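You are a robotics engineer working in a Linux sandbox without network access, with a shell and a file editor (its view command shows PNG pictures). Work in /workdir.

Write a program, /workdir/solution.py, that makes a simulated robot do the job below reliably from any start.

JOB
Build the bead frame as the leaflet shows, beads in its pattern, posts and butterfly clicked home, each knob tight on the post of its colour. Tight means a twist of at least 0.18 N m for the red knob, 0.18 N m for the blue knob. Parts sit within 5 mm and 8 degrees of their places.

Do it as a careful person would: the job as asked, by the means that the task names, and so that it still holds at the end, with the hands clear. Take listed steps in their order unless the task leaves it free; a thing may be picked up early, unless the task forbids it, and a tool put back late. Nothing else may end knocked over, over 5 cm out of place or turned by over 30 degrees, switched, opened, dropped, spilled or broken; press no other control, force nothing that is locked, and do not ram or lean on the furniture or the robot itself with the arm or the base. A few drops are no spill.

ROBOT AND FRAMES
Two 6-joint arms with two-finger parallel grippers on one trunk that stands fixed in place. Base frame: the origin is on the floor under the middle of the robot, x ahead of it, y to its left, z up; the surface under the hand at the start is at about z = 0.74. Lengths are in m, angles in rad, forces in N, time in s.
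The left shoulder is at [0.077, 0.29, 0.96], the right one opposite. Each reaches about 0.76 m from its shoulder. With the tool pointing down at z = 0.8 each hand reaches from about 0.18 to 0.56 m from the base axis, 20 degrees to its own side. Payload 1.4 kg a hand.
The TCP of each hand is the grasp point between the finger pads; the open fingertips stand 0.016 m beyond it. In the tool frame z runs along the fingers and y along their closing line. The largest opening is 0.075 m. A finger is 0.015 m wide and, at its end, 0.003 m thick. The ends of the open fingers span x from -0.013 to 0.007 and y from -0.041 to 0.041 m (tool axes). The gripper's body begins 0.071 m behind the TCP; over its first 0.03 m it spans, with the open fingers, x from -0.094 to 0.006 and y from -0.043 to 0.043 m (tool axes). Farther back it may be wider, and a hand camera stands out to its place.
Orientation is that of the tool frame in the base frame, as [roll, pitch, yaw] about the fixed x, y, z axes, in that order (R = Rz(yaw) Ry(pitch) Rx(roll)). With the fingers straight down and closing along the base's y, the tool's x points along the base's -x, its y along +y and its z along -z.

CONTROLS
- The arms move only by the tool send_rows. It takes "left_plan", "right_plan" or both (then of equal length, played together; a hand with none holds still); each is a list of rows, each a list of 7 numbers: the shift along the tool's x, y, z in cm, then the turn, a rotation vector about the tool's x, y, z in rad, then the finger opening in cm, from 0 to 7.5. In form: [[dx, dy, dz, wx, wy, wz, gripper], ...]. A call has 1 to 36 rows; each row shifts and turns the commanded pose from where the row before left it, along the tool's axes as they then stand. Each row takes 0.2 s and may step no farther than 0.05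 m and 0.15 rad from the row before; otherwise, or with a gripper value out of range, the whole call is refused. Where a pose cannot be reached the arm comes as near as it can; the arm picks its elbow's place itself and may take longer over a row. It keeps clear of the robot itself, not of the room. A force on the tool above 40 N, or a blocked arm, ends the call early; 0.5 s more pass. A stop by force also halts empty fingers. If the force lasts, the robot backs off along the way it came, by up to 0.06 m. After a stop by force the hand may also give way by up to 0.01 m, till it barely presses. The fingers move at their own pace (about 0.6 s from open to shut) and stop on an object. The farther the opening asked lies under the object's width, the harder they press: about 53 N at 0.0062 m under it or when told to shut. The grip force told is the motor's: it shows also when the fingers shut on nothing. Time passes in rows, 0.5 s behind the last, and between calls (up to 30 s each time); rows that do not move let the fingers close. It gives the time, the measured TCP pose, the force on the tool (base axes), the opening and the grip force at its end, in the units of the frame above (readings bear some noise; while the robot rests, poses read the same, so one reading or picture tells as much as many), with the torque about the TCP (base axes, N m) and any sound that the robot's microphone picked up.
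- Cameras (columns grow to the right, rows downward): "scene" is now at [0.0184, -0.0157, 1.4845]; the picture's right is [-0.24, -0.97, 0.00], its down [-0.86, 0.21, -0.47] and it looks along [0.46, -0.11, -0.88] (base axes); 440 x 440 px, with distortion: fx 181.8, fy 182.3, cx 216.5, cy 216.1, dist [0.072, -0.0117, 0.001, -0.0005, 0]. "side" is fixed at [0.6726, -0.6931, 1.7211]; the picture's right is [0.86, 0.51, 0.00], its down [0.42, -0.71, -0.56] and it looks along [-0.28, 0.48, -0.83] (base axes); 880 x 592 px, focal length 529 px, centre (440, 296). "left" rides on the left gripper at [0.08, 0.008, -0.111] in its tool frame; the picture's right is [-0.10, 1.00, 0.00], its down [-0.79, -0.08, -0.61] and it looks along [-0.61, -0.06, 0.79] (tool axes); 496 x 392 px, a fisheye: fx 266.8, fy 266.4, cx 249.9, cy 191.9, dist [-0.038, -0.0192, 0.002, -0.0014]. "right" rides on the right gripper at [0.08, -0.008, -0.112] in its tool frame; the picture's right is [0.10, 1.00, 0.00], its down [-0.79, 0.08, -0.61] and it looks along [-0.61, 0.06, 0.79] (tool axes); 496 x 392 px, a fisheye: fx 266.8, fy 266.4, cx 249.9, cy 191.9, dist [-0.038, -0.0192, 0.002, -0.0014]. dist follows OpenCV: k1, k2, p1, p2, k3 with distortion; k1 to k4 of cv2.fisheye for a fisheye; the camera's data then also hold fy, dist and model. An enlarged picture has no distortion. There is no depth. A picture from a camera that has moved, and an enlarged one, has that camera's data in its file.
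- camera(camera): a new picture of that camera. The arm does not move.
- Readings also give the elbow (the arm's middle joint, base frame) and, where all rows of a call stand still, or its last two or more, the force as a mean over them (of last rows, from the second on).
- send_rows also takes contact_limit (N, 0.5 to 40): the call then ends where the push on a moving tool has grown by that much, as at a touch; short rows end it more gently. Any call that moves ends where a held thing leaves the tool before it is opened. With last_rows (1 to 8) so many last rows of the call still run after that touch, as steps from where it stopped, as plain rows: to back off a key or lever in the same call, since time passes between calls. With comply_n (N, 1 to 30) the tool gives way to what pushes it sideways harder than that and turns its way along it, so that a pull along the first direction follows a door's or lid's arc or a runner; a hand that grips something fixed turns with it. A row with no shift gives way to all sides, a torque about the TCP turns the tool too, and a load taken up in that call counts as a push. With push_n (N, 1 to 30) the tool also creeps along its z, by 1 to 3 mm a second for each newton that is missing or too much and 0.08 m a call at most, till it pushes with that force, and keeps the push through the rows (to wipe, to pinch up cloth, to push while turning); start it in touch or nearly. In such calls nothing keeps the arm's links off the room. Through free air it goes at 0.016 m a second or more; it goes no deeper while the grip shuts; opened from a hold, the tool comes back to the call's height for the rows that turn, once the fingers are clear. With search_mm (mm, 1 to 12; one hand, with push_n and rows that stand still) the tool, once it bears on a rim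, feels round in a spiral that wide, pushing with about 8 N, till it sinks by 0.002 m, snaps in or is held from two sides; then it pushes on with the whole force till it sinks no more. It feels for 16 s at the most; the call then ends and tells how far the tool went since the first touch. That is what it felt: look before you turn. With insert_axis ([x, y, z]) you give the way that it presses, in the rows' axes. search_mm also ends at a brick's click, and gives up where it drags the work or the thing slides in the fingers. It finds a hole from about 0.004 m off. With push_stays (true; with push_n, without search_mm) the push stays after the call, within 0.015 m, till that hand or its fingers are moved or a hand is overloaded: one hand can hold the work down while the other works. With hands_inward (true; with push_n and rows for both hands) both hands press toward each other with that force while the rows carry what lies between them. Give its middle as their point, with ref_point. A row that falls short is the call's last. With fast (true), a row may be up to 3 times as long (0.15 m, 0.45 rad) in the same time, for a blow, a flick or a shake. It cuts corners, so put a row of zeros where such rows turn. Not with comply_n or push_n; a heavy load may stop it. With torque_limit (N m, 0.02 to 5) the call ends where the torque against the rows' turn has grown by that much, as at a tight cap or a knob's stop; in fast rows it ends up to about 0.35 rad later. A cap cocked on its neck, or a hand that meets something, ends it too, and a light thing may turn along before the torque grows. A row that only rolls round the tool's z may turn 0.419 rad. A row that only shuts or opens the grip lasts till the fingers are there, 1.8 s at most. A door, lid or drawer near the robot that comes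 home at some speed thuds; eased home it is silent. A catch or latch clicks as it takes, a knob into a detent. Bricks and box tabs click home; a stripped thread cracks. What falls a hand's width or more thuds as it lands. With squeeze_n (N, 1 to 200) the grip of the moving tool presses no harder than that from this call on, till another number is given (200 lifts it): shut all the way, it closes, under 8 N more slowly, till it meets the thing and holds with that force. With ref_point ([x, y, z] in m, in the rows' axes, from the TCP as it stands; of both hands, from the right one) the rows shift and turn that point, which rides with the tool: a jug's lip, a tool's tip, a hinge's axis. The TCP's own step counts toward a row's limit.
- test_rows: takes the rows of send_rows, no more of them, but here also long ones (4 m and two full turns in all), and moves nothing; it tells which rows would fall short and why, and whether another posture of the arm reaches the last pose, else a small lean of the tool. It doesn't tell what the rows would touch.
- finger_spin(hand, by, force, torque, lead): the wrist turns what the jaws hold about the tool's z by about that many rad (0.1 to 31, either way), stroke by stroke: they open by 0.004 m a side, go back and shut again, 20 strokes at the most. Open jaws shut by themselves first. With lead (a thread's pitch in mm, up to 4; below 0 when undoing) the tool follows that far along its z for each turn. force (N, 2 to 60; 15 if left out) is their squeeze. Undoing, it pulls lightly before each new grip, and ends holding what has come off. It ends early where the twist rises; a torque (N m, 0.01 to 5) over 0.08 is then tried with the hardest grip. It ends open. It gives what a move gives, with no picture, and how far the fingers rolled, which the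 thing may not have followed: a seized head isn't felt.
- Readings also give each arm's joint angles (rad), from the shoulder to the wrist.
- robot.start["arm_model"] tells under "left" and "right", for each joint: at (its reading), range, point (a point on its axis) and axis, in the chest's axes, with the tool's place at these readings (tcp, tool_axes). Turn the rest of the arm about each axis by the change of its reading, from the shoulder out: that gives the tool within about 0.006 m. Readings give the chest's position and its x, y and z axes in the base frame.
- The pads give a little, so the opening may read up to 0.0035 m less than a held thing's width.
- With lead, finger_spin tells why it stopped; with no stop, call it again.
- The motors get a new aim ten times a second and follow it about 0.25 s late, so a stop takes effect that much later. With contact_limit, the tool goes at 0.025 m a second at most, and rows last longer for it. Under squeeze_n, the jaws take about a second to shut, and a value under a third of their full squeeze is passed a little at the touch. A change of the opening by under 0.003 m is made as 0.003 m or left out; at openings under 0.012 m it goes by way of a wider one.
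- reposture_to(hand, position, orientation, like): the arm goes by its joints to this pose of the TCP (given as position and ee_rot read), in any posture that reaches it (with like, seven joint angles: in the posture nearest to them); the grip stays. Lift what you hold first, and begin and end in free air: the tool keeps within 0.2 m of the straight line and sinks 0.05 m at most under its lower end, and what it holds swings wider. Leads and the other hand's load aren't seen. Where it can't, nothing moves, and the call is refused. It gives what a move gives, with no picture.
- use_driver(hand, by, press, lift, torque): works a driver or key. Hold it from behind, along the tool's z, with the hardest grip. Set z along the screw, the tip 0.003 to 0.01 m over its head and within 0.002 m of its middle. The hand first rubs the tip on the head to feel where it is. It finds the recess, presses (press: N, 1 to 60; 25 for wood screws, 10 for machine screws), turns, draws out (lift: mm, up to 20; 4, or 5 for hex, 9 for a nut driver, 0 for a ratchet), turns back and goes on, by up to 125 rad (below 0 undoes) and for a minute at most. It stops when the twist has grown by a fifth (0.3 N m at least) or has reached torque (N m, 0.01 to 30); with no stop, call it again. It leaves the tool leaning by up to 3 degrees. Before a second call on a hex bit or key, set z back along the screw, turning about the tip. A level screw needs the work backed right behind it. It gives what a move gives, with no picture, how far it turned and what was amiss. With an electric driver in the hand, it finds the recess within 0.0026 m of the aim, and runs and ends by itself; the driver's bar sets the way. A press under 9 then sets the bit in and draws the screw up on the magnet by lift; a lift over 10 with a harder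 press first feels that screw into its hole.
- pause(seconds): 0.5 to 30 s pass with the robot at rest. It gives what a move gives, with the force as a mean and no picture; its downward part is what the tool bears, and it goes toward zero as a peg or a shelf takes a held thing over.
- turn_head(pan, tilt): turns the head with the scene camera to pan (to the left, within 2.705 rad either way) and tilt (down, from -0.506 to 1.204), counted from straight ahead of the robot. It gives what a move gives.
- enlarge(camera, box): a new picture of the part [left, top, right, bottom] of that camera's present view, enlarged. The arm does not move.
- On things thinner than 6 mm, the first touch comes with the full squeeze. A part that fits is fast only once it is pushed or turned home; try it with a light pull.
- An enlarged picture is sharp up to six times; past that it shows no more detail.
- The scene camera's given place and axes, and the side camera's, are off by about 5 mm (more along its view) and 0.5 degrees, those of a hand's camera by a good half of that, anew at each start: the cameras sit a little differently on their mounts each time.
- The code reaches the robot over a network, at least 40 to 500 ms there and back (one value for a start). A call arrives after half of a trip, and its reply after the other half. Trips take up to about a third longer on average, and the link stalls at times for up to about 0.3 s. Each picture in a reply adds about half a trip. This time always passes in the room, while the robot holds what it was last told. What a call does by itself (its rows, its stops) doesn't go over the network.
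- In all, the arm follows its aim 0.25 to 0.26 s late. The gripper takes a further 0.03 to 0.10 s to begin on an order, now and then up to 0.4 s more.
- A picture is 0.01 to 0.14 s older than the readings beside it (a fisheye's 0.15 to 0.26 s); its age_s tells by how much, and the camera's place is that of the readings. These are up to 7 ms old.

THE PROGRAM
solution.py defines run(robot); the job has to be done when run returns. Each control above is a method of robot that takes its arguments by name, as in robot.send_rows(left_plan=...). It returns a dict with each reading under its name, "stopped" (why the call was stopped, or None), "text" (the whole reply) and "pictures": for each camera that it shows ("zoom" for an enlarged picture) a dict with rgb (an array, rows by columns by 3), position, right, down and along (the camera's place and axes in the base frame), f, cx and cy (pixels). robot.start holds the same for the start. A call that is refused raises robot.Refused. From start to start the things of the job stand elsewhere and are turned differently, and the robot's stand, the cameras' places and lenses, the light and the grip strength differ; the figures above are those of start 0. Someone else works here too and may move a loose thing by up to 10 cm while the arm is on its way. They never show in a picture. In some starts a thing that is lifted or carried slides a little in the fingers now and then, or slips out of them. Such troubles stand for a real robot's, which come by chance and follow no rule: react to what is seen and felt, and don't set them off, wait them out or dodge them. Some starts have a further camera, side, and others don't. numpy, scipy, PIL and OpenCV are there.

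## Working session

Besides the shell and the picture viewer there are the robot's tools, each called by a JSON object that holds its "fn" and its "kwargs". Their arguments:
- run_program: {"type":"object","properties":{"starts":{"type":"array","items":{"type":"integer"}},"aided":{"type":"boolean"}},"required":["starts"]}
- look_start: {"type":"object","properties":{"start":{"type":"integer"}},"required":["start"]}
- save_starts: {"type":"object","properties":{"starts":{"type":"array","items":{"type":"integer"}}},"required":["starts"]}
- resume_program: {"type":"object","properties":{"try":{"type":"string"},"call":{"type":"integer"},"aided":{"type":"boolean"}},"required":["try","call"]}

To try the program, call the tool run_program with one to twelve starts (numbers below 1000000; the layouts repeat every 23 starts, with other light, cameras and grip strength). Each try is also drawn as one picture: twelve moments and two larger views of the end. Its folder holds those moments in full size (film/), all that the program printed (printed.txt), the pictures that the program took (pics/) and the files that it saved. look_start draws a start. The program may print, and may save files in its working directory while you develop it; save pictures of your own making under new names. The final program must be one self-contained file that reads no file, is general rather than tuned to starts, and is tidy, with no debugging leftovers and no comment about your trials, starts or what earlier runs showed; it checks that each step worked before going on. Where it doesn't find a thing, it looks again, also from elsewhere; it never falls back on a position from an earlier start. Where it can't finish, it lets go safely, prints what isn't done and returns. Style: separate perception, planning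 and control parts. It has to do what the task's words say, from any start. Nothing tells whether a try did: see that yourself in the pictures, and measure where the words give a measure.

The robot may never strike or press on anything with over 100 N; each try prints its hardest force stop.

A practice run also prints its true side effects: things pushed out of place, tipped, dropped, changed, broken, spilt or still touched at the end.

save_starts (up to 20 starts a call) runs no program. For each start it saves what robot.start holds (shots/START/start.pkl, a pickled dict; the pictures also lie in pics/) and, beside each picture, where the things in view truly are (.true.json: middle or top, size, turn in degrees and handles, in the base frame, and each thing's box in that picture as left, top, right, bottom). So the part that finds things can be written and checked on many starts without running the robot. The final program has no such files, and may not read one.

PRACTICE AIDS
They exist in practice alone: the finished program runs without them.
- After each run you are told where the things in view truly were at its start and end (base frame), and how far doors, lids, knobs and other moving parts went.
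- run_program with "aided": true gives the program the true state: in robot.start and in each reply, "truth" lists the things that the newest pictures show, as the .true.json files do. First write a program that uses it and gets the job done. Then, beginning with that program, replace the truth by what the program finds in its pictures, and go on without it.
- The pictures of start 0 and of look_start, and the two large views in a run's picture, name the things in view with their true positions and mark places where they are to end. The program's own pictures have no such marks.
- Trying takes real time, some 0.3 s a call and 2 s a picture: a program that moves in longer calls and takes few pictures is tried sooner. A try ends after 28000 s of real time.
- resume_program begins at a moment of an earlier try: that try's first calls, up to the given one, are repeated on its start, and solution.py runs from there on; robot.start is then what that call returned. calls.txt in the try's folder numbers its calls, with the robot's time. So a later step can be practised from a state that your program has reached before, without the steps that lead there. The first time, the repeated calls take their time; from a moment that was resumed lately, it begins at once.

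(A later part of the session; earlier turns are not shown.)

{"fn": "run_program", "kwargs": {"starts": [230,231,232,233,234,235,236,237,238,239,241,242]}}

```text
start 230: the program ran to its end; ended at 2201 s after 1486 calls; force stops 0; side effects: none; picture: runs/055_start230/film.png
truly, at the start (base frame, m): frame base middle [0.468, -0.183, 0.762], turned -91.0 degrees; wooden rod middle [0.537, 0.181, 0.827], turned 177.0 degrees; wooden rod middle [0.534, 0.116, 0.827], turned 177.0 degrees; wooden rod middle [0.531, 0.051, 0.827], turned 177.0 degrees; ball bead middle [0.288, -0.102, 0.757], turned -140.0 degrees; ball bead middle [0.399, 0.05, 0.757], turned -10.0 degrees; ball bead middle [0.624, 0.166, 0.757], turned -168.0 degrees; cube bead middle [0.289, 0.246, 0.757], turned -87.0 degrees; cube bead middle [0.319, 0.364, 0.757], turned 53.0 degrees; cube bead middle [0.502, 0.268, 0.757], turned -24.0 degrees; drum bead middle [0.478, 0.343, 0.757], turned -124.0 degrees; drum bead middle [0.228, 0.032, 0.757], turned 132.0 degrees; drum bead middle [0.369, 0.294, 0.757], turned 169.0 degrees; top rail middle [0.247, -0.426, 0.754], turned -82.0 degrees; red post middle [0.524, -0.452, 0.843], turned -101.0 degrees; red knob middle [0.352, -0.306, 0.75], turned 63.0 degrees
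truly, at the end (base frame, m): frame base middle [0.288, 0.0, 0.762], turned -89.0 degrees; wooden rod middle [0.287, 0.064, 0.842], turned 44.0 degrees; wooden rod middle [0.288, 0.0, 0.842], turned -180.0 degrees; wooden rod middle [0.29, -0.064, 0.842], turned -167.0 degrees; ball bead middle [0.286, 0.064, 0.801], turned -33.0 degrees; ball bead middle [0.287, -0.001, 0.836], turned -4.0 degrees; ball bead middle [0.29, -0.063, 0.871], turned -149.0 degrees; cube bead middle [0.289, -0.064, 0.836], turned -88.0 degrees; cube bead middle [0.288, 0.065, 0.871], turned -89.0 degrees; cube bead middle [0.289, 0.0, 0.801], turned -89.0 degrees; drum bead middle [0.287, 0.064, 0.836], turned -134.0 degrees; drum bead middle [0.289, -0.065, 0.801], turned 147.0 degrees; drum bead middle [0.287, 0.0, 0.871], turned 162.0 degrees; top rail middle [0.288, 0.0, 0.926], turned 91.0 degrees; red post middle [0.285, 0.135, 0.858], turned 2.0 degrees; red knob middle [0.285, 0.135, 0.951], turned -93.0 degrees
The bead frame is built.

start 231: the program ran to its end; ended at 1990 s after 1593 calls; force stops 0; side effects: none; picture: runs/055_start231/film.png
truly, at the start (base frame, m): frame base middle [0.53, -0.114, 0.762], turned 82.0 degrees; wooden rod middle [0.591, 0.268, 0.827], turned -176.0 degrees; wooden rod middle [0.595, 0.203, 0.827], turned -176.0 degrees; wooden rod middle [0.599, 0.138, 0.827], turned -176.0 degrees; ball bead middle [0.501, 0.338, 0.757], turned -65.0 degrees; ball bead middle [0.511, 0.15, 0.757], turned 37.0 degrees; ball bead middle [0.316, 0.402, 0.757], turned 58.0 degrees; cube bead middle [0.309, 0.036, 0.757], turned 39.0 degrees; cube bead middle [0.327, 0.259, 0.757], turned -159.0 degrees; cube bead middle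 [0.307, 0.143, 0.757], turned -140.0 degrees; drum bead middle [0.333, -0.132, 0.757], turned 73.0 degrees; drum bead middle [0.758, 0.271, 0.757], turned 165.0 degrees; drum bead middle [0.405, 0.326, 0.757], turned 107.0 degrees; top rail middle [0.368, -0.516, 0.754], turned 78.0 degrees; red post middle [0.638, -0.368, 0.843], turned -108.0 degrees; red knob middle [0.375, -0.223, 0.75], turned -75.0 degrees
truly, at the end (base frame, m): frame base middle [0.325, 0.019, 0.762], turned 91.0 degrees; wooden rod middle [0.326, -0.045, 0.842], turned 89.0 degrees; wooden rod middle [0.325, 0.019, 0.842], turned -105.0 degrees; wooden rod middle [0.324, 0.083, 0.842], turned -168.0 degrees; ball bead middle [0.325, 0.084, 0.871], turned -66.0 degrees; ball bead middle [0.325, 0.018, 0.836], turned 30.0 degrees; ball bead middle [0.327, -0.045, 0.801], turned -49.0 degrees; cube bead middle [0.326, -0.046, 0.871], turned -179.0 degrees; cube bead middle [0.324, 0.084, 0.836], turned -180.0 degrees; cube bead middle [0.325, 0.019, 0.801], turned 168.0 degrees; drum bead middle [0.325, -0.044, 0.836], turned 146.0 degrees; drum bead middle [0.324, 0.019, 0.871], turned 174.0 degrees; drum bead middle [0.324, 0.083, 0.801], turned 74.0 degrees; top rail middle [0.325, 0.018, 0.926], turned -89.0 degrees; red post middle [0.327, -0.116, 0.858], turned -89.0 degrees; red knob middle [0.327, -0.116, 0.951], turned 85.0 degrees
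The bead frame is built.

start 232: the program ran to its end; ended at 1855 s after 1397 calls; force stops 0; side effects: none; picture: runs/055_start232/film.png
truly, at the start (base frame, m): frame base middle [0.397, -0.229, 0.762], turned -3.0 degrees; wooden rod middle [0.515, 0.044, 0.827], turned -170.0 degrees; wooden rod middle [0.526, -0.02, 0.827], turned -170.0 degrees; wooden rod middle [0.537, -0.084, 0.827], turned -170.0 degrees; ball bead middle [0.323, -0.059, 0.757], turned -130.0 degrees; ball bead middle [0.241, -0.101, 0.757], turned -122.0 degrees; ball bead middle [0.425, 0.229, 0.757], turned -168.0 degrees; cube bead middle [0.254, 0.199, 0.757], turned -141.0 degrees; cube bead middle [0.563, 0.207, 0.757], turned 59.0 degrees; cube bead middle [0.43, 0.056, 0.757], turned -93.0 degrees; drum bead middle [0.421, 0.116, 0.757], turned 86.0 degrees; drum bead middle [0.317, 0.091, 0.757], turned -46.0 degrees; drum bead middle [0.343, 0.193, 0.757], turned -90.0 degrees; top rail middle [0.288, -0.575, 0.754], turned -73.0 degrees; red post middle [0.429, -0.578, 0.843], turned -75.0 degrees; red knob middle [0.48, -0.386, 0.75], turned 78.0 degrees
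truly, at the end (base frame, m): frame base middle [0.374, -0.298, 0.762], turned -93.0 degrees; wooden rod middle [0.371, -0.362, 0.842], turned -149.0 degrees; wooden rod middle [0.374, -0.298, 0.842], turned 166.0 degrees; wooden rod middle [0.377, -0.234, 0.842], turned 166.0 degrees; ball bead middle [0.377, -0.235, 0.801], turned -166.0 degrees; ball bead middle [0.374, -0.297, 0.836], turned 156.0 degrees; ball bead middle [0.371, -0.363, 0.871], turned 55.0 degrees; cube bead middle [0.371, -0.362, 0.836], turned 177.0 degrees; cube bead middle [0.377, -0.235, 0.871], turned -2.0 degrees; cube bead middle [0.374, -0.298, 0.801], turned 177.0 degrees; drum bead middle [0.371, -0.361, 0.801], turned 25.0 degrees; drum bead middle [0.377, -0.234, 0.836], turned -43.0 degrees; drum bead middle [0.375, -0.297, 0.871], turned 152.0 degrees; top rail middle [0.374, -0.298, 0.926], turned -93.0 degrees; red post middle [0.38, -0.163, 0.858], turned -92.0 degrees; red knob middle [0.38, -0.163, 0.951], turned 39.0 degrees
Trouble: the ball is not where it was seen.
The bead frame is built.

start 233: the program ran to its end; ended at 1774 s after 1654 calls; force stops 0; side effects: none; picture: runs/055_start233/film.png
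truly, at the start (base frame, m): frame base middle [0.488, -0.017, 0.762], turned 98.0 degrees; wooden rod middle [0.668, 0.381, 0.827], turned -153.0 degrees; wooden rod middle [0.697, 0.324, 0.827], turned -153.0 degrees; wooden rod middle [0.727, 0.266, 0.827], turned -153.0 degrees; ball bead middle [0.326, 0.005, 0.757], turned -149.0 degrees; ball bead middle [0.451, 0.473, 0.757], turned 8.0 degrees; ball bead middle [0.435, 0.389, 0.757], turned 85.0 degrees; cube bead middle [0.52, 0.416, 0.757], turned 6.0 degrees; cube bead middle [0.351, 0.266, 0.757], turned 168.0 degrees; cube bead middle [0.3, -0.088, 0.757], turned -104.0 degrees; drum bead middle [0.298, 0.173, 0.757], turned -86.0 degrees; drum bead middle [0.414, 0.302, 0.757], turned -174.0 degrees; drum bead middle [0.379, 0.497, 0.757], turned -129.0 degrees; top rail middle [0.345, -0.296, 0.754], turned -91.0 degrees; red post middle [0.555, -0.284, 0.843], turned -106.0 degrees; red knob middle [0.267, -0.169, 0.75], turned 67.0 degrees
truly, at the end (base frame, m): frame base middle [0.345, 0.002, 0.762], turned 91.0 degrees; wooden rod middle [0.346, -0.062, 0.842], turned -179.0 degrees; wooden rod middle [0.345, 0.002, 0.842], turned 125.0 degrees; wooden rod middle [0.344, 0.066, 0.842], turned 110.0 degrees; ball bead middle [0.346, -0.061, 0.801], turned -142.0 degrees; ball bead middle [0.346, 0.002, 0.836], turned -157.0 degrees; ball bead middle [0.344, 0.066, 0.871], turned 143.0 degrees; cube bead middle [0.344, 0.066, 0.836], turned 91.0 degrees; cube bead middle [0.347, -0.062, 0.871], turned 1.0 degrees; cube bead middle [0.346, 0.002, 0.801], turned -179.0 degrees; drum bead middle [0.346, -0.061, 0.836], turned -116.0 degrees; drum bead middle [0.345, 0.066, 0.801], turned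 56.0 degrees; drum bead middle [0.345, 0.001, 0.871], turned 72.0 degrees; top rail middle [0.345, 0.001, 0.926], turned 90.0 degrees; red post middle [0.346, -0.133, 0.858], turned -89.0 degrees; red knob middle [0.346, -0.133, 0.951], turned -18.0 degrees
The bead frame is built.

start 234: the program ran to its end; ended at 1876 s after 1577 calls; force stops 0; side effects: none; picture: runs/055_start234/film.png
truly, at the start (base frame, m): frame base middle [0.51, -0.037, 0.762], turned 104.0 degrees; wooden rod middle [0.544, 0.338, 0.827], turned 174.0 degrees; wooden rod middle [0.537, 0.273, 0.827], turned 174.0 degrees; wooden rod middle [0.53, 0.209, 0.827], turned 174.0 degrees; ball bead middle [0.277, 0.05, 0.757], turned -77.0 degrees; ball bead middle [0.399, 0.215, 0.757], turned -15.0 degrees; ball bead middle [0.311, 0.293, 0.757], turned -34.0 degrees; cube bead middle [0.285, 0.115, 0.757], turned 180.0 degrees; cube bead middle [0.415, 0.307, 0.757], turned -39.0 degrees; cube bead middle [0.305, -0.021, 0.757], turned 146.0 degrees; drum bead middle [0.547, 0.484, 0.757], turned 35.0 degrees; drum bead middle [0.447, 0.442, 0.757], turned -147.0 degrees; drum bead middle [0.758, 0.368, 0.757], turned -14.0 degrees; top rail middle [0.35, -0.389, 0.754], turned 91.0 degrees; red post middle [0.55, -0.282, 0.843], turned -83.0 degrees; red knob middle [0.465, -0.509, 0.75], turned -16.0 degrees
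truly, at the end (base frame, m): frame base middle [0.339, -0.012, 0.762], turned 90.0 degrees; wooden rod middle [0.339, 0.052, 0.842], turned -159.0 degrees; wooden rod middle [0.339, -0.012, 0.842], turned -164.0 degrees; wooden rod middle [0.339, -0.076, 0.842], turned 119.0 degrees; ball bead middle [0.338, -0.076, 0.801], turned -51.0 degrees; ball bead middle [0.339, -0.012, 0.836], turned -22.0 degrees; ball bead middle [0.339, 0.051, 0.871], turned -153.0 degrees; cube bead middle [0.339, -0.013, 0.801], turned -180.0 degrees; cube bead middle [0.339, 0.052, 0.836], turned -90.0 degrees; cube bead middle [0.338, -0.077, 0.871], turned 90.0 degrees; drum bead middle [0.339, -0.076, 0.836], turned -118.0 degrees; drum bead middle [0.338, 0.051, 0.801], turned 27.0 degrees; drum bead middle [0.338, -0.012, 0.871], turned -22.0 degrees; top rail middle [0.339, -0.012, 0.926], turned -90.0 degrees; red post middle [0.339, -0.147, 0.858], turned -90.0 degrees; red knob middle [0.339, -0.147, 0.951], turned -45.0 degrees
The bead frame is built.

start 235: the program ran to its end; ended at 1923 s after 1615 calls; force stops 0; side effects: none; picture: runs/055_start235/film.png
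truly, at the start (base frame, m): frame base middle [0.5, -0.155, 0.762], turned -90.0 degrees; wooden rod middle [0.524, 0.215, 0.827], turned -176.0 degrees; wooden rod middle [0.528, 0.151, 0.827], turned -176.0 degrees; wooden rod middle [0.533, 0.086, 0.827], turned -176.0 degrees; ball bead middle [0.366, 0.024, 0.757], turned -60.0 degrees; ball bead middle [0.3, -0.244, 0.757], turned 114.0 degrees; ball bead middle [0.441, 0.234, 0.757], turned 67.0 degrees; cube bead middle [0.386, 0.092, 0.757], turned -115.0 degrees; cube bead middle [0.336, 0.268, 0.757], turned -137.0 degrees; cube bead middle [0.62, -0.172, 0.757], turned 94.0 degrees; drum bead middle [0.331, 0.351, 0.757], turned -168.0 degrees; drum bead middle [0.374, -0.051, 0.757], turned -147.0 degrees; drum bead middle [0.613, 0.233, 0.757], turned 16.0 degrees; top rail middle [0.426, -0.564, 0.754], turned 86.0 degrees; red post middle [0.518, -0.455, 0.843], turned -65.0 degrees; red knob middle [0.701, -0.45, 0.75], turned 111.0 degrees
truly, at the end (base frame, m): frame base middle [0.355, 0.002, 0.762], turned -92.0 degrees; wooden rod middle [0.358, 0.066, 0.842], turned 178.0 degrees; wooden rod middle [0.355, 0.002, 0.842], turned 158.0 degrees; wooden rod middle [0.352, -0.062, 0.842], turned -168.0 degrees; ball bead middle [0.352, -0.062, 0.871], turned 8.0 degrees; ball bead middle [0.358, 0.065, 0.801], turned -72.0 degrees; ball bead middle [0.354, 0.002, 0.836], turned 70.0 degrees; cube bead middle [0.354, 0.002, 0.801], turned -92.0 degrees; cube bead middle [0.357, 0.065, 0.871], turned -92.0 degrees; cube bead middle [0.352, -0.063, 0.836], turned 178.0 degrees; drum bead middle [0.354, 0.001, 0.871], turned 81.0 degrees; drum bead middle [0.357, 0.065, 0.836], turned 108.0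 degrees; drum bead middle [0.353, -0.063, 0.801], turned -18.0 degrees; top rail middle [0.355, 0.002, 0.926], turned -92.0 degrees; red post middle [0.361, 0.137, 0.858], turned -2.0 degrees; red knob middle [0.361, 0.137, 0.951], turned -141.0 degrees
Trouble: the blue post is not where it was seen.
Trouble: the blue post has not clicked home.
The bead frame is built.

start 236: the program ran to its end; ended at 1603 s after 1390 calls; force stops 0; side effects: none; picture: runs/055_start236/film.png
truly, at the start (base frame, m): frame base middle [0.487, -0.041, 0.762], turned -95.0 degrees; wooden rod middle [0.563, 0.322, 0.827], turned -176.0 degrees; wooden rod middle [0.567, 0.258, 0.827], turned -176.0 degrees; wooden rod middle [0.571, 0.193, 0.827], turned -176.0 degrees; ball bead middle [0.43, 0.478, 0.757], turned 12.0 degrees; ball bead middle [0.325, 0.043, 0.757], turned -67.0 degrees; ball bead middle [0.447, 0.256, 0.757], turned 179.0 degrees; cube bead middle [0.284, 0.195, 0.757], turned -62.0 degrees; cube bead middle [0.361, 0.192, 0.757], turned 75.0 degrees; cube bead middle [0.456, 0.371, 0.757], turned -93.0 degrees; drum bead middle [0.326, -0.058, 0.757], turned -54.0 degrees; drum bead middle [0.369, 0.327, 0.757], turned -137.0 degrees; drum bead middle [0.691, 0.261, 0.757], turned 88.0 degrees; top rail middle [0.345, -0.453, 0.754], turned 104.0 degrees; red post middle [0.649, -0.335, 0.843], turned -103.0 degrees; red knob middle [0.468, -0.293, 0.75], turned -156.0 degrees
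truly, at the end (base frame, m): frame base middle [0.345, 0.018, 0.762], turned -83.0 degrees; wooden rod middle [0.338, 0.081, 0.842], turned -162.0 degrees; wooden rod middle [0.345, 0.018, 0.842], turned 175.0 degrees; wooden rod middle [0.353, -0.046, 0.842], turned -154.0 degrees; ball bead middle [0.354, -0.046, 0.871], turned -75.0 degrees; ball bead middle [0.337, 0.081, 0.801], turned 124.0 degrees; ball bead middle [0.345, 0.018, 0.836], turned -169.0 degrees; cube bead middle [0.345, 0.018, 0.801], turned 7.0 degrees; cube bead middle [0.353, -0.047, 0.836], turned -173.0 degrees; cube bead middle [0.338, 0.082, 0.871], turned -173.0 degrees; drum bead middle [0.339, 0.082, 0.836], turned -172.0 degrees; drum bead middle [0.353, -0.047, 0.801], turned 99.0 degrees; drum bead middle [0.346, 0.017, 0.871], turned 90.0 degrees; top rail middle [0.345, 0.018, 0.926], turned -83.0 degrees; red post middle [0.329, 0.152, 0.858], turned -83.0 degrees; red knob middle [0.329, 0.152, 0.951], turned -174.0 degrees
The bead frame is built.

start 237: the program ran to its end; ended at 1711 s after 1527 calls; force stops 1, the hardest at 42 N; side effects: none; picture: runs/055_start237/film.png
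truly, at the start (base frame, m): frame base middle [0.466, -0.116, 0.762], turned -91.0 degrees; wooden rod middle [0.442, 0.24, 0.827], turned 158.0 degrees; wooden rod middle [0.418, 0.179, 0.827], turned 158.0 degrees; wooden rod middle [0.394, 0.119, 0.827], turned 158.0 degrees; ball bead middle [0.298, 0.134, 0.757], turned 110.0 degrees; ball bead middle [0.252, -0.052, 0.757], turned 47.0 degrees; ball bead middle [0.267, 0.226, 0.757], turned 163.0 degrees; cube bead middle [0.358, 0.362, 0.757], turned -141.0 degrees; cube bead middle [0.676, 0.222, 0.757], turned -49.0 degrees; cube bead middle [0.335, -0.061, 0.757], turned 141.0 degrees; drum bead middle [0.257, 0.302, 0.757], turned 29.0 degrees; drum bead middle [0.328, 0.019, 0.757], turned 149.0 degrees; drum bead middle [0.575, 0.398, 0.757], turned -57.0 degrees; top rail middle [0.318, -0.437, 0.754], turned -97.0 degrees; red post middle [0.583, -0.384, 0.843], turned -118.0 degrees; red knob middle [0.235, -0.379, 0.75], turned 8.0 degrees
truly, at the end (base frame, m): frame base middle [0.316, -0.304, 0.762], turned -90.0 degrees; wooden rod middle [0.316, -0.368, 0.842], turned 147.0 degrees; wooden rod middle [0.316, -0.304, 0.842], turned -175.0 degrees; wooden rod middle [0.316, -0.24, 0.842], turned 32.0 degrees; ball bead middle [0.316, -0.305, 0.836], turned -68.0 degrees; ball bead middle [0.317, -0.241, 0.801], turned -162.0 degrees; ball bead middle [0.316, -0.367, 0.871], turned 95.0 degrees; cube bead middle [0.316, -0.367, 0.836], turned 3.0 degrees; cube bead middle [0.316, -0.239, 0.871], turned -90.0 degrees; cube bead middle [0.316, -0.305, 0.801], turned 93.0 degrees; drum bead middle [0.315, -0.304, 0.871], turned -148.0 degrees; drum bead middle [0.316, -0.367, 0.801],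 turned -28.0 degrees; drum bead middle [0.317, -0.241, 0.836], turned -62.0 degrees; top rail middle [0.316, -0.304, 0.926], turned -90.0 degrees; red post middle [0.316, -0.169, 0.858], turned 0.0 degrees; red knob middle [0.316, -0.169, 0.951], turned -5.0 degrees
Trouble: the right hand does not get down to the table.
The bead frame is built.

start 238: the program ran to its end; ended at 1874 s after 1374 calls; force stops 0; side effects: none; picture: runs/055_start238/film.png
truly, at the start (base frame, m): frame base middle [0.299, -0.36, 0.762], turned 93.0 degrees; wooden rod middle [0.466, 0.005, 0.827], turned -176.0 degrees; wooden rod middle [0.471, -0.059, 0.827], turned -176.0 degrees; wooden rod middle [0.475, -0.124, 0.827], turned -176.0 degrees; ball bead middle [0.26, -0.123, 0.757], turned -52.0 degrees; ball bead middle [0.513, -0.278, 0.757], turned 117.0 degrees; ball bead middle [0.337, 0.171, 0.757], turned 170.0 degrees; cube bead middle [0.328, -0.105, 0.757], turned 174.0 degrees; cube bead middle [0.659, -0.036, 0.757], turned 119.0 degrees; cube bead middle [0.39, -0.101, 0.757], turned 32.0 degrees; drum bead middle [0.372, 0.0, 0.757], turned 141.0 degrees; drum bead middle [0.673, 0.053, 0.757], turned 166.0 degrees; drum bead middle [0.239, 0.104, 0.757], turned -49.0 degrees; top rail middle [0.24, -0.727, 0.754], turned 104.0 degrees; red post middle [0.448, -0.649, 0.843], turned -83.0 degrees; red knob middle [0.528, -0.4, 0.75], turned 86.0 degrees
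truly, at the end (base frame, m): frame base middle [0.338, -0.339, 0.762], turned 89.0 degrees; wooden rod middle [0.34, -0.275, 0.842], turned 168.0 degrees; wooden rod middle [0.338, -0.339, 0.842], turned 123.0 degrees; wooden rod middle [0.338, -0.403, 0.842], turned 145.0 degrees; ball bead middle [0.337, -0.339, 0.836], turned 25.0 degrees; ball bead middle [0.34, -0.275, 0.871], turned 104.0 degrees; ball bead middle [0.338, -0.402, 0.801], turned 95.0 degrees; cube bead middle [0.34, -0.276, 0.836], turned 179.0 degrees; cube bead middle [0.339, -0.402, 0.871], turned -1.0 degrees; cube bead middle [0.338, -0.339, 0.801], turned 86.0 degrees; drum bead middle [0.34, -0.276, 0.801], turned 77.0 degrees; drum bead middle [0.338, -0.34, 0.871], turned -164.0 degrees; drum bead middle [0.338, -0.402, 0.836], turned 175.0 degrees; top rail middle [0.339, -0.339, 0.926], turned 89.0 degrees; red post middle [0.336, -0.474, 0.858], turned -1.0 degrees; red knob middle [0.336, -0.474, 0.951], turned 172.0 degrees
Trouble: a pose is out of the right arm's reach.
Trouble: a pose is out of the right arm's reach.
Trouble: a pose is out of the right arm's reach.
Trouble: a pose is out of the right arm's reach.
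Trouble: a pose is out of the right arm's reach.
Trouble: a pose is out of the right arm's reach.
Giving up: the same step has failed again and again.
Not built in: butterfly.

start 239: the program ran to its end; ended at 1866 s after 1539 calls; force stops 0; side effects: none; picture: runs/055_start239/film.png
truly, at the start (base frame, m): frame base middle [0.533, -0.158, 0.762], turned -92.0 degrees; wooden rod middle [0.566, 0.207, 0.827], turned 176.0 degrees; wooden rod middle [0.562, 0.143, 0.827], turned 176.0 degrees; wooden rod middle [0.558, 0.078, 0.827], turned 176.0 degrees; ball bead middle [0.466, 0.215, 0.757], turned 95.0 degrees; ball bead middle [0.4, -0.011, 0.757], turned 23.0 degrees; ball bead middle [0.32, -0.087, 0.757], turned -142.0 degrees; cube bead middle [0.341, 0.242, 0.757], turned 69.0 degrees; cube bead middle [0.451, 0.099, 0.757], turned -60.0 degrees; cube bead middle [0.754, 0.15, 0.757], turned 131.0 degrees; drum bead middle [0.382, 0.177, 0.757], turned -179.0 degrees; drum bead middle [0.367, 0.099, 0.757], turned 168.0 degrees; drum bead middle [0.412, 0.322, 0.757], turned -15.0 degrees; top rail middle [0.351, -0.381, 0.754], turned -100.0 degrees; red post middle [0.469, -0.461, 0.843], turned -85.0 degrees; red knob middle [0.52, -0.394, 0.75], turned 86.0 degrees
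truly, at the end (base frame, m): frame base middle [0.312, 0.011, 0.762], turned -104.0 degrees; wooden rod middle [0.327, 0.073, 0.842], turned 48.0 degrees; wooden rod middle [0.312, 0.011, 0.842], turned 42.0 degrees; wooden rod middle [0.296, -0.051, 0.842], turned 85.0 degrees; ball bead middle [0.312, 0.01, 0.836], turned 77.0 degrees; ball bead middle [0.327, 0.072, 0.801], turned 81.0 degrees; ball bead middle [0.297, -0.052, 0.871], turned -159.0 degrees; cube bead middle [0.296, -0.051, 0.836], turned -15.0 degrees; cube bead middle [0.312, 0.011, 0.801], turned -104.0 degrees; cube bead middle [0.327, 0.072, 0.871], turned 76.0 degrees; drum bead middle [0.313, 0.012, 0.871], turned -133.0 degrees; drum bead middle [0.296, -0.052, 0.801], turned 70.0 degrees; drum bead middle [0.327, 0.074, 0.836], turned -30.0 degrees; top rail middle [0.312, 0.011, 0.926], turned 76.0 degrees; red post middle [0.344, 0.142, 0.858], turned 76.0 degrees; red knob middle [0.344, 0.142, 0.951], turned 106.0 degrees
Trouble: the cube has not come along.
Trouble: the red knob is not in its place.
The bead frame is built.

start 241: the program ran to its end; ended at 1981 s after 1680 calls; force stops 0; side effects: none; picture: runs/055_start241/film.png
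truly, at the start (base frame, m): frame base middle [0.52, -0.086, 0.762], turned -96.0 degrees; wooden rod middle [0.575, 0.303, 0.827], turned 177.0 degrees; wooden rod middle [0.571, 0.238, 0.827], turned 177.0 degrees; wooden rod middle [0.568, 0.173, 0.827], turned 177.0 degrees; ball bead middle [0.44, 0.356, 0.757], turned -124.0 degrees; ball bead middle [0.367, 0.057, 0.757], turned 78.0 degrees; ball bead middle [0.47, 0.198, 0.757], turned -95.0 degrees; cube bead middle [0.371, -0.044, 0.757], turned 162.0 degrees; cube bead middle [0.395, 0.438, 0.757], turned 154.0 degrees; cube bead middle [0.283, -0.106, 0.757], turned -13.0 degrees; drum bead middle [0.383, -0.149, 0.757], turned 107.0 degrees; drum bead middle [0.394, 0.274, 0.757], turned -32.0 degrees; drum bead middle [0.737, 0.282, 0.757], turned -85.0 degrees; top rail middle [0.34, -0.473, 0.754], turned -69.0 degrees; red post middle [0.48, -0.4, 0.843], turned -68.0 degrees; red knob middle [0.77, -0.416, 0.75], turned -33.0 degrees
truly, at the end (base frame, m): frame base middle [0.349, 0.015, 0.762], turned -93.0 degrees; wooden rod middle [0.349, 0.016, 0.842], turned -172.0 degrees; wooden rod middle [0.353, 0.08, 0.842], turned 54.0 degrees; wooden rod middle [0.345, -0.048, 0.842], turned -172.0 degrees; ball bead middle [0.353, 0.08, 0.801], turned -128.0 degrees; ball bead middle [0.346, -0.048, 0.871], turned 16.0 degrees; ball bead middle [0.35, 0.016, 0.836], turned -95.0 degrees; cube bead middle [0.349, 0.016, 0.801], turned 87.0 degrees; cube bead middle [0.353, 0.08, 0.871], turned 86.0 degrees; cube bead middle [0.344, -0.049, 0.836], turned -93.0 degrees; drum bead middle [0.352, 0.08, 0.836], turned 173.0 degrees; drum bead middle [0.345, -0.048, 0.801], turned -82.0 degrees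; drum bead middle [0.35, 0.016, 0.871], turned -165.0 degrees; top rail middle [0.349, 0.016, 0.926], turned 87.0 degrees; red post middle [0.357, 0.15, 0.858], turned -3.0 degrees; red knob middle [0.357, 0.15, 0.951], turned 35.0 degrees
Trouble: the blue post is not where it was seen.
The bead frame is built.

start 242: the program ran to its end; ended at 1801 s after 1580 calls; force stops 0; side effects: none; picture: runs/055_start242/film.png
truly, at the start (base frame, m): frame base middle [0.437, -0.207, 0.762], turned 15.0 degrees; wooden rod middle [0.58, 0.185, 0.827], turned 180.0 degrees; wooden rod middle [0.58, 0.12, 0.827], turned 180.0 degrees; wooden rod middle [0.58, 0.055, 0.827], turned 180.0 degrees; ball bead middle [0.299, 0.271, 0.757], turned 118.0 degrees; ball bead middle [0.482, 0.024, 0.757], turned -126.0 degrees; ball bead middle [0.726, 0.202, 0.757], turned 31.0 degrees; cube bead middle [0.41, 0.138, 0.757], turned -124.0 degrees; cube bead middle [0.427, 0.223, 0.757], turned 11.0 degrees; cube bead middle [0.315, 0.092, 0.757], turned -54.0 degrees; drum bead middle [0.408, 0.051, 0.757], turned 156.0 degrees; drum bead middle [0.385, 0.295, 0.757], turned 108.0 degrees; drum bead middle [0.493, 0.282, 0.757], turned -111.0 degrees; top rail middle [0.364, -0.551, 0.754], turned -89.0 degrees; red post middle [0.591, -0.386, 0.843], turned -103.0 degrees; red knob middle [0.439, -0.535, 0.75], turned -18.0 degrees
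truly, at the end (base frame, m): frame base middle [0.326, -0.006, 0.762], turned 91.0 degrees; wooden rod middle [0.328, -0.071, 0.842], turned -178.0 degrees; wooden rod middle [0.326, -0.006, 0.842], turned -168.0 degrees; wooden rod middle [0.325, 0.057, 0.842], turned -168.0 degrees; ball bead middle [0.327, -0.007, 0.836], turned -23.0 degrees; ball bead middle [0.327, -0.071, 0.801], turned 126.0 degrees; ball bead middle [0.326, 0.057, 0.871], turned -42.0 degrees; cube bead middle [0.326, -0.006, 0.801], turned 91.0 degrees; cube bead middle [0.326, 0.057, 0.836], turned 1.0 degrees; cube bead middle [0.329, -0.07, 0.871], turned -179.0 degrees; drum bead middle [0.328, -0.07, 0.836], turned -131.0 degrees; drum bead middle [0.325, 0.057, 0.801], turned 120.0 degrees; drum bead middle [0.327, -0.008, 0.871], turned 110.0 degrees; top rail middle [0.326, -0.007, 0.926], turned 91.0 degrees; red post middle [0.329, -0.141, 0.858], turned -88.0 degrees; red knob middle [0.329, -0.141, 0.951], turned -54.0 degrees
The bead frame is built.
```

```bash
cd /workdir; ls runs/055_start238 runs/055_start238/film; cat runs/055_start238/printed.txt; tail -60 runs/055_start238/calls.txt | cut -c1-220
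```

```text
runs/055_start238:
calls.txt
film
film.png
pics
printed.txt
solution.py

runs/055_start238/film:
00_0s.png
01_42s.png
02_92s.png
03_172s.png
04_277s.png
05_437s.png
06_631s.png
07_779s.png
08_959s.png
09_1244s.png
10_1537s.png
11_1874s.png
Trouble: a pose is out of the right arm's reach.
Trouble: a pose is out of the right arm's reach.
Trouble: a pose is out of the right arm's reach.
Trouble: a pose is out of the right arm's reach.
Trouble: a pose is out of the right arm's reach.
Trouble: a pose is out of the right arm's reach.
Giving up: the same step has failed again and again.
Not built in: butterfly.
1315 1799.1 s send_rows
1316 1800.2 s send_rows
1317 1801.2 s send_rows
1318 1802.2 s send_rows
1319 1803.2 s send_rows
1320 1804.2 s send_rows
1321 1805.2 s send_rows
1322 1806.3 s send_rows
1323 1807.5 s send_rows
1324 1815.1 s send_rows
1325 1815.4 s enlarge
1326 1815.9 s enlarge
1327 1817.2 s send_rows
1328 1819.0 s send_rows
1329 1820.0 s send_rows
1330 1821.1 s send_rows
1331 1822.1 s send_rows
1332 1823.1 s send_rows
1333 1824.2 s send_rows
1334 1825.3 s send_rows
1335 1826.3 s send_rows
1336 1827.3 s send_rows
1337 1828.4 s send_rows
1338 1829.4 s send_rows
1339 1830.6 s send_rows
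1340 1831.7 s send_rows
1341 1832.7 s send_rows
1342 1833.7 s send_rows
1343 1834.8 s send_rows
1344 1835.9 s send_rows
1345 1836.9 s send_rows
1346 1838.1 s send_rows
1347 1839.2 s send_rows
1348 1840.2 s send_rows
1349 1841.2 s send_rows
1350 1842.3 s send_rows
1351 1843.3 s send_rows
1352 1844.3 s send_rows
1353 1845.4 s send_rows
1354 1846.4 s send_rows
1355 1847.5 s send_rows
1356 1848.5 s send_rows
1357 1849.5 s send_rows
1358 1850.6 s send_rows
1359 1851.8 s send_rows
1360 1853.3 s send_rows
1361 1853.7 s enlarge
1362 1854.1 s enlarge
1363 1854.9 s enlarge
1364 1855.5 s enlarge
1365 1856.4 s enlarge
1366 1858.3 s send_rows
1367 1864.3 s send_rows
1368 1864.6 s enlarge
1369 1865.1 s enlarge
1370 1866.9 s send_rows
1371 1867.3 s enlarge
1372 1867.8 s enlarge
1373 1869.4 s send_rows
1374 1873.7 s send_rows
```

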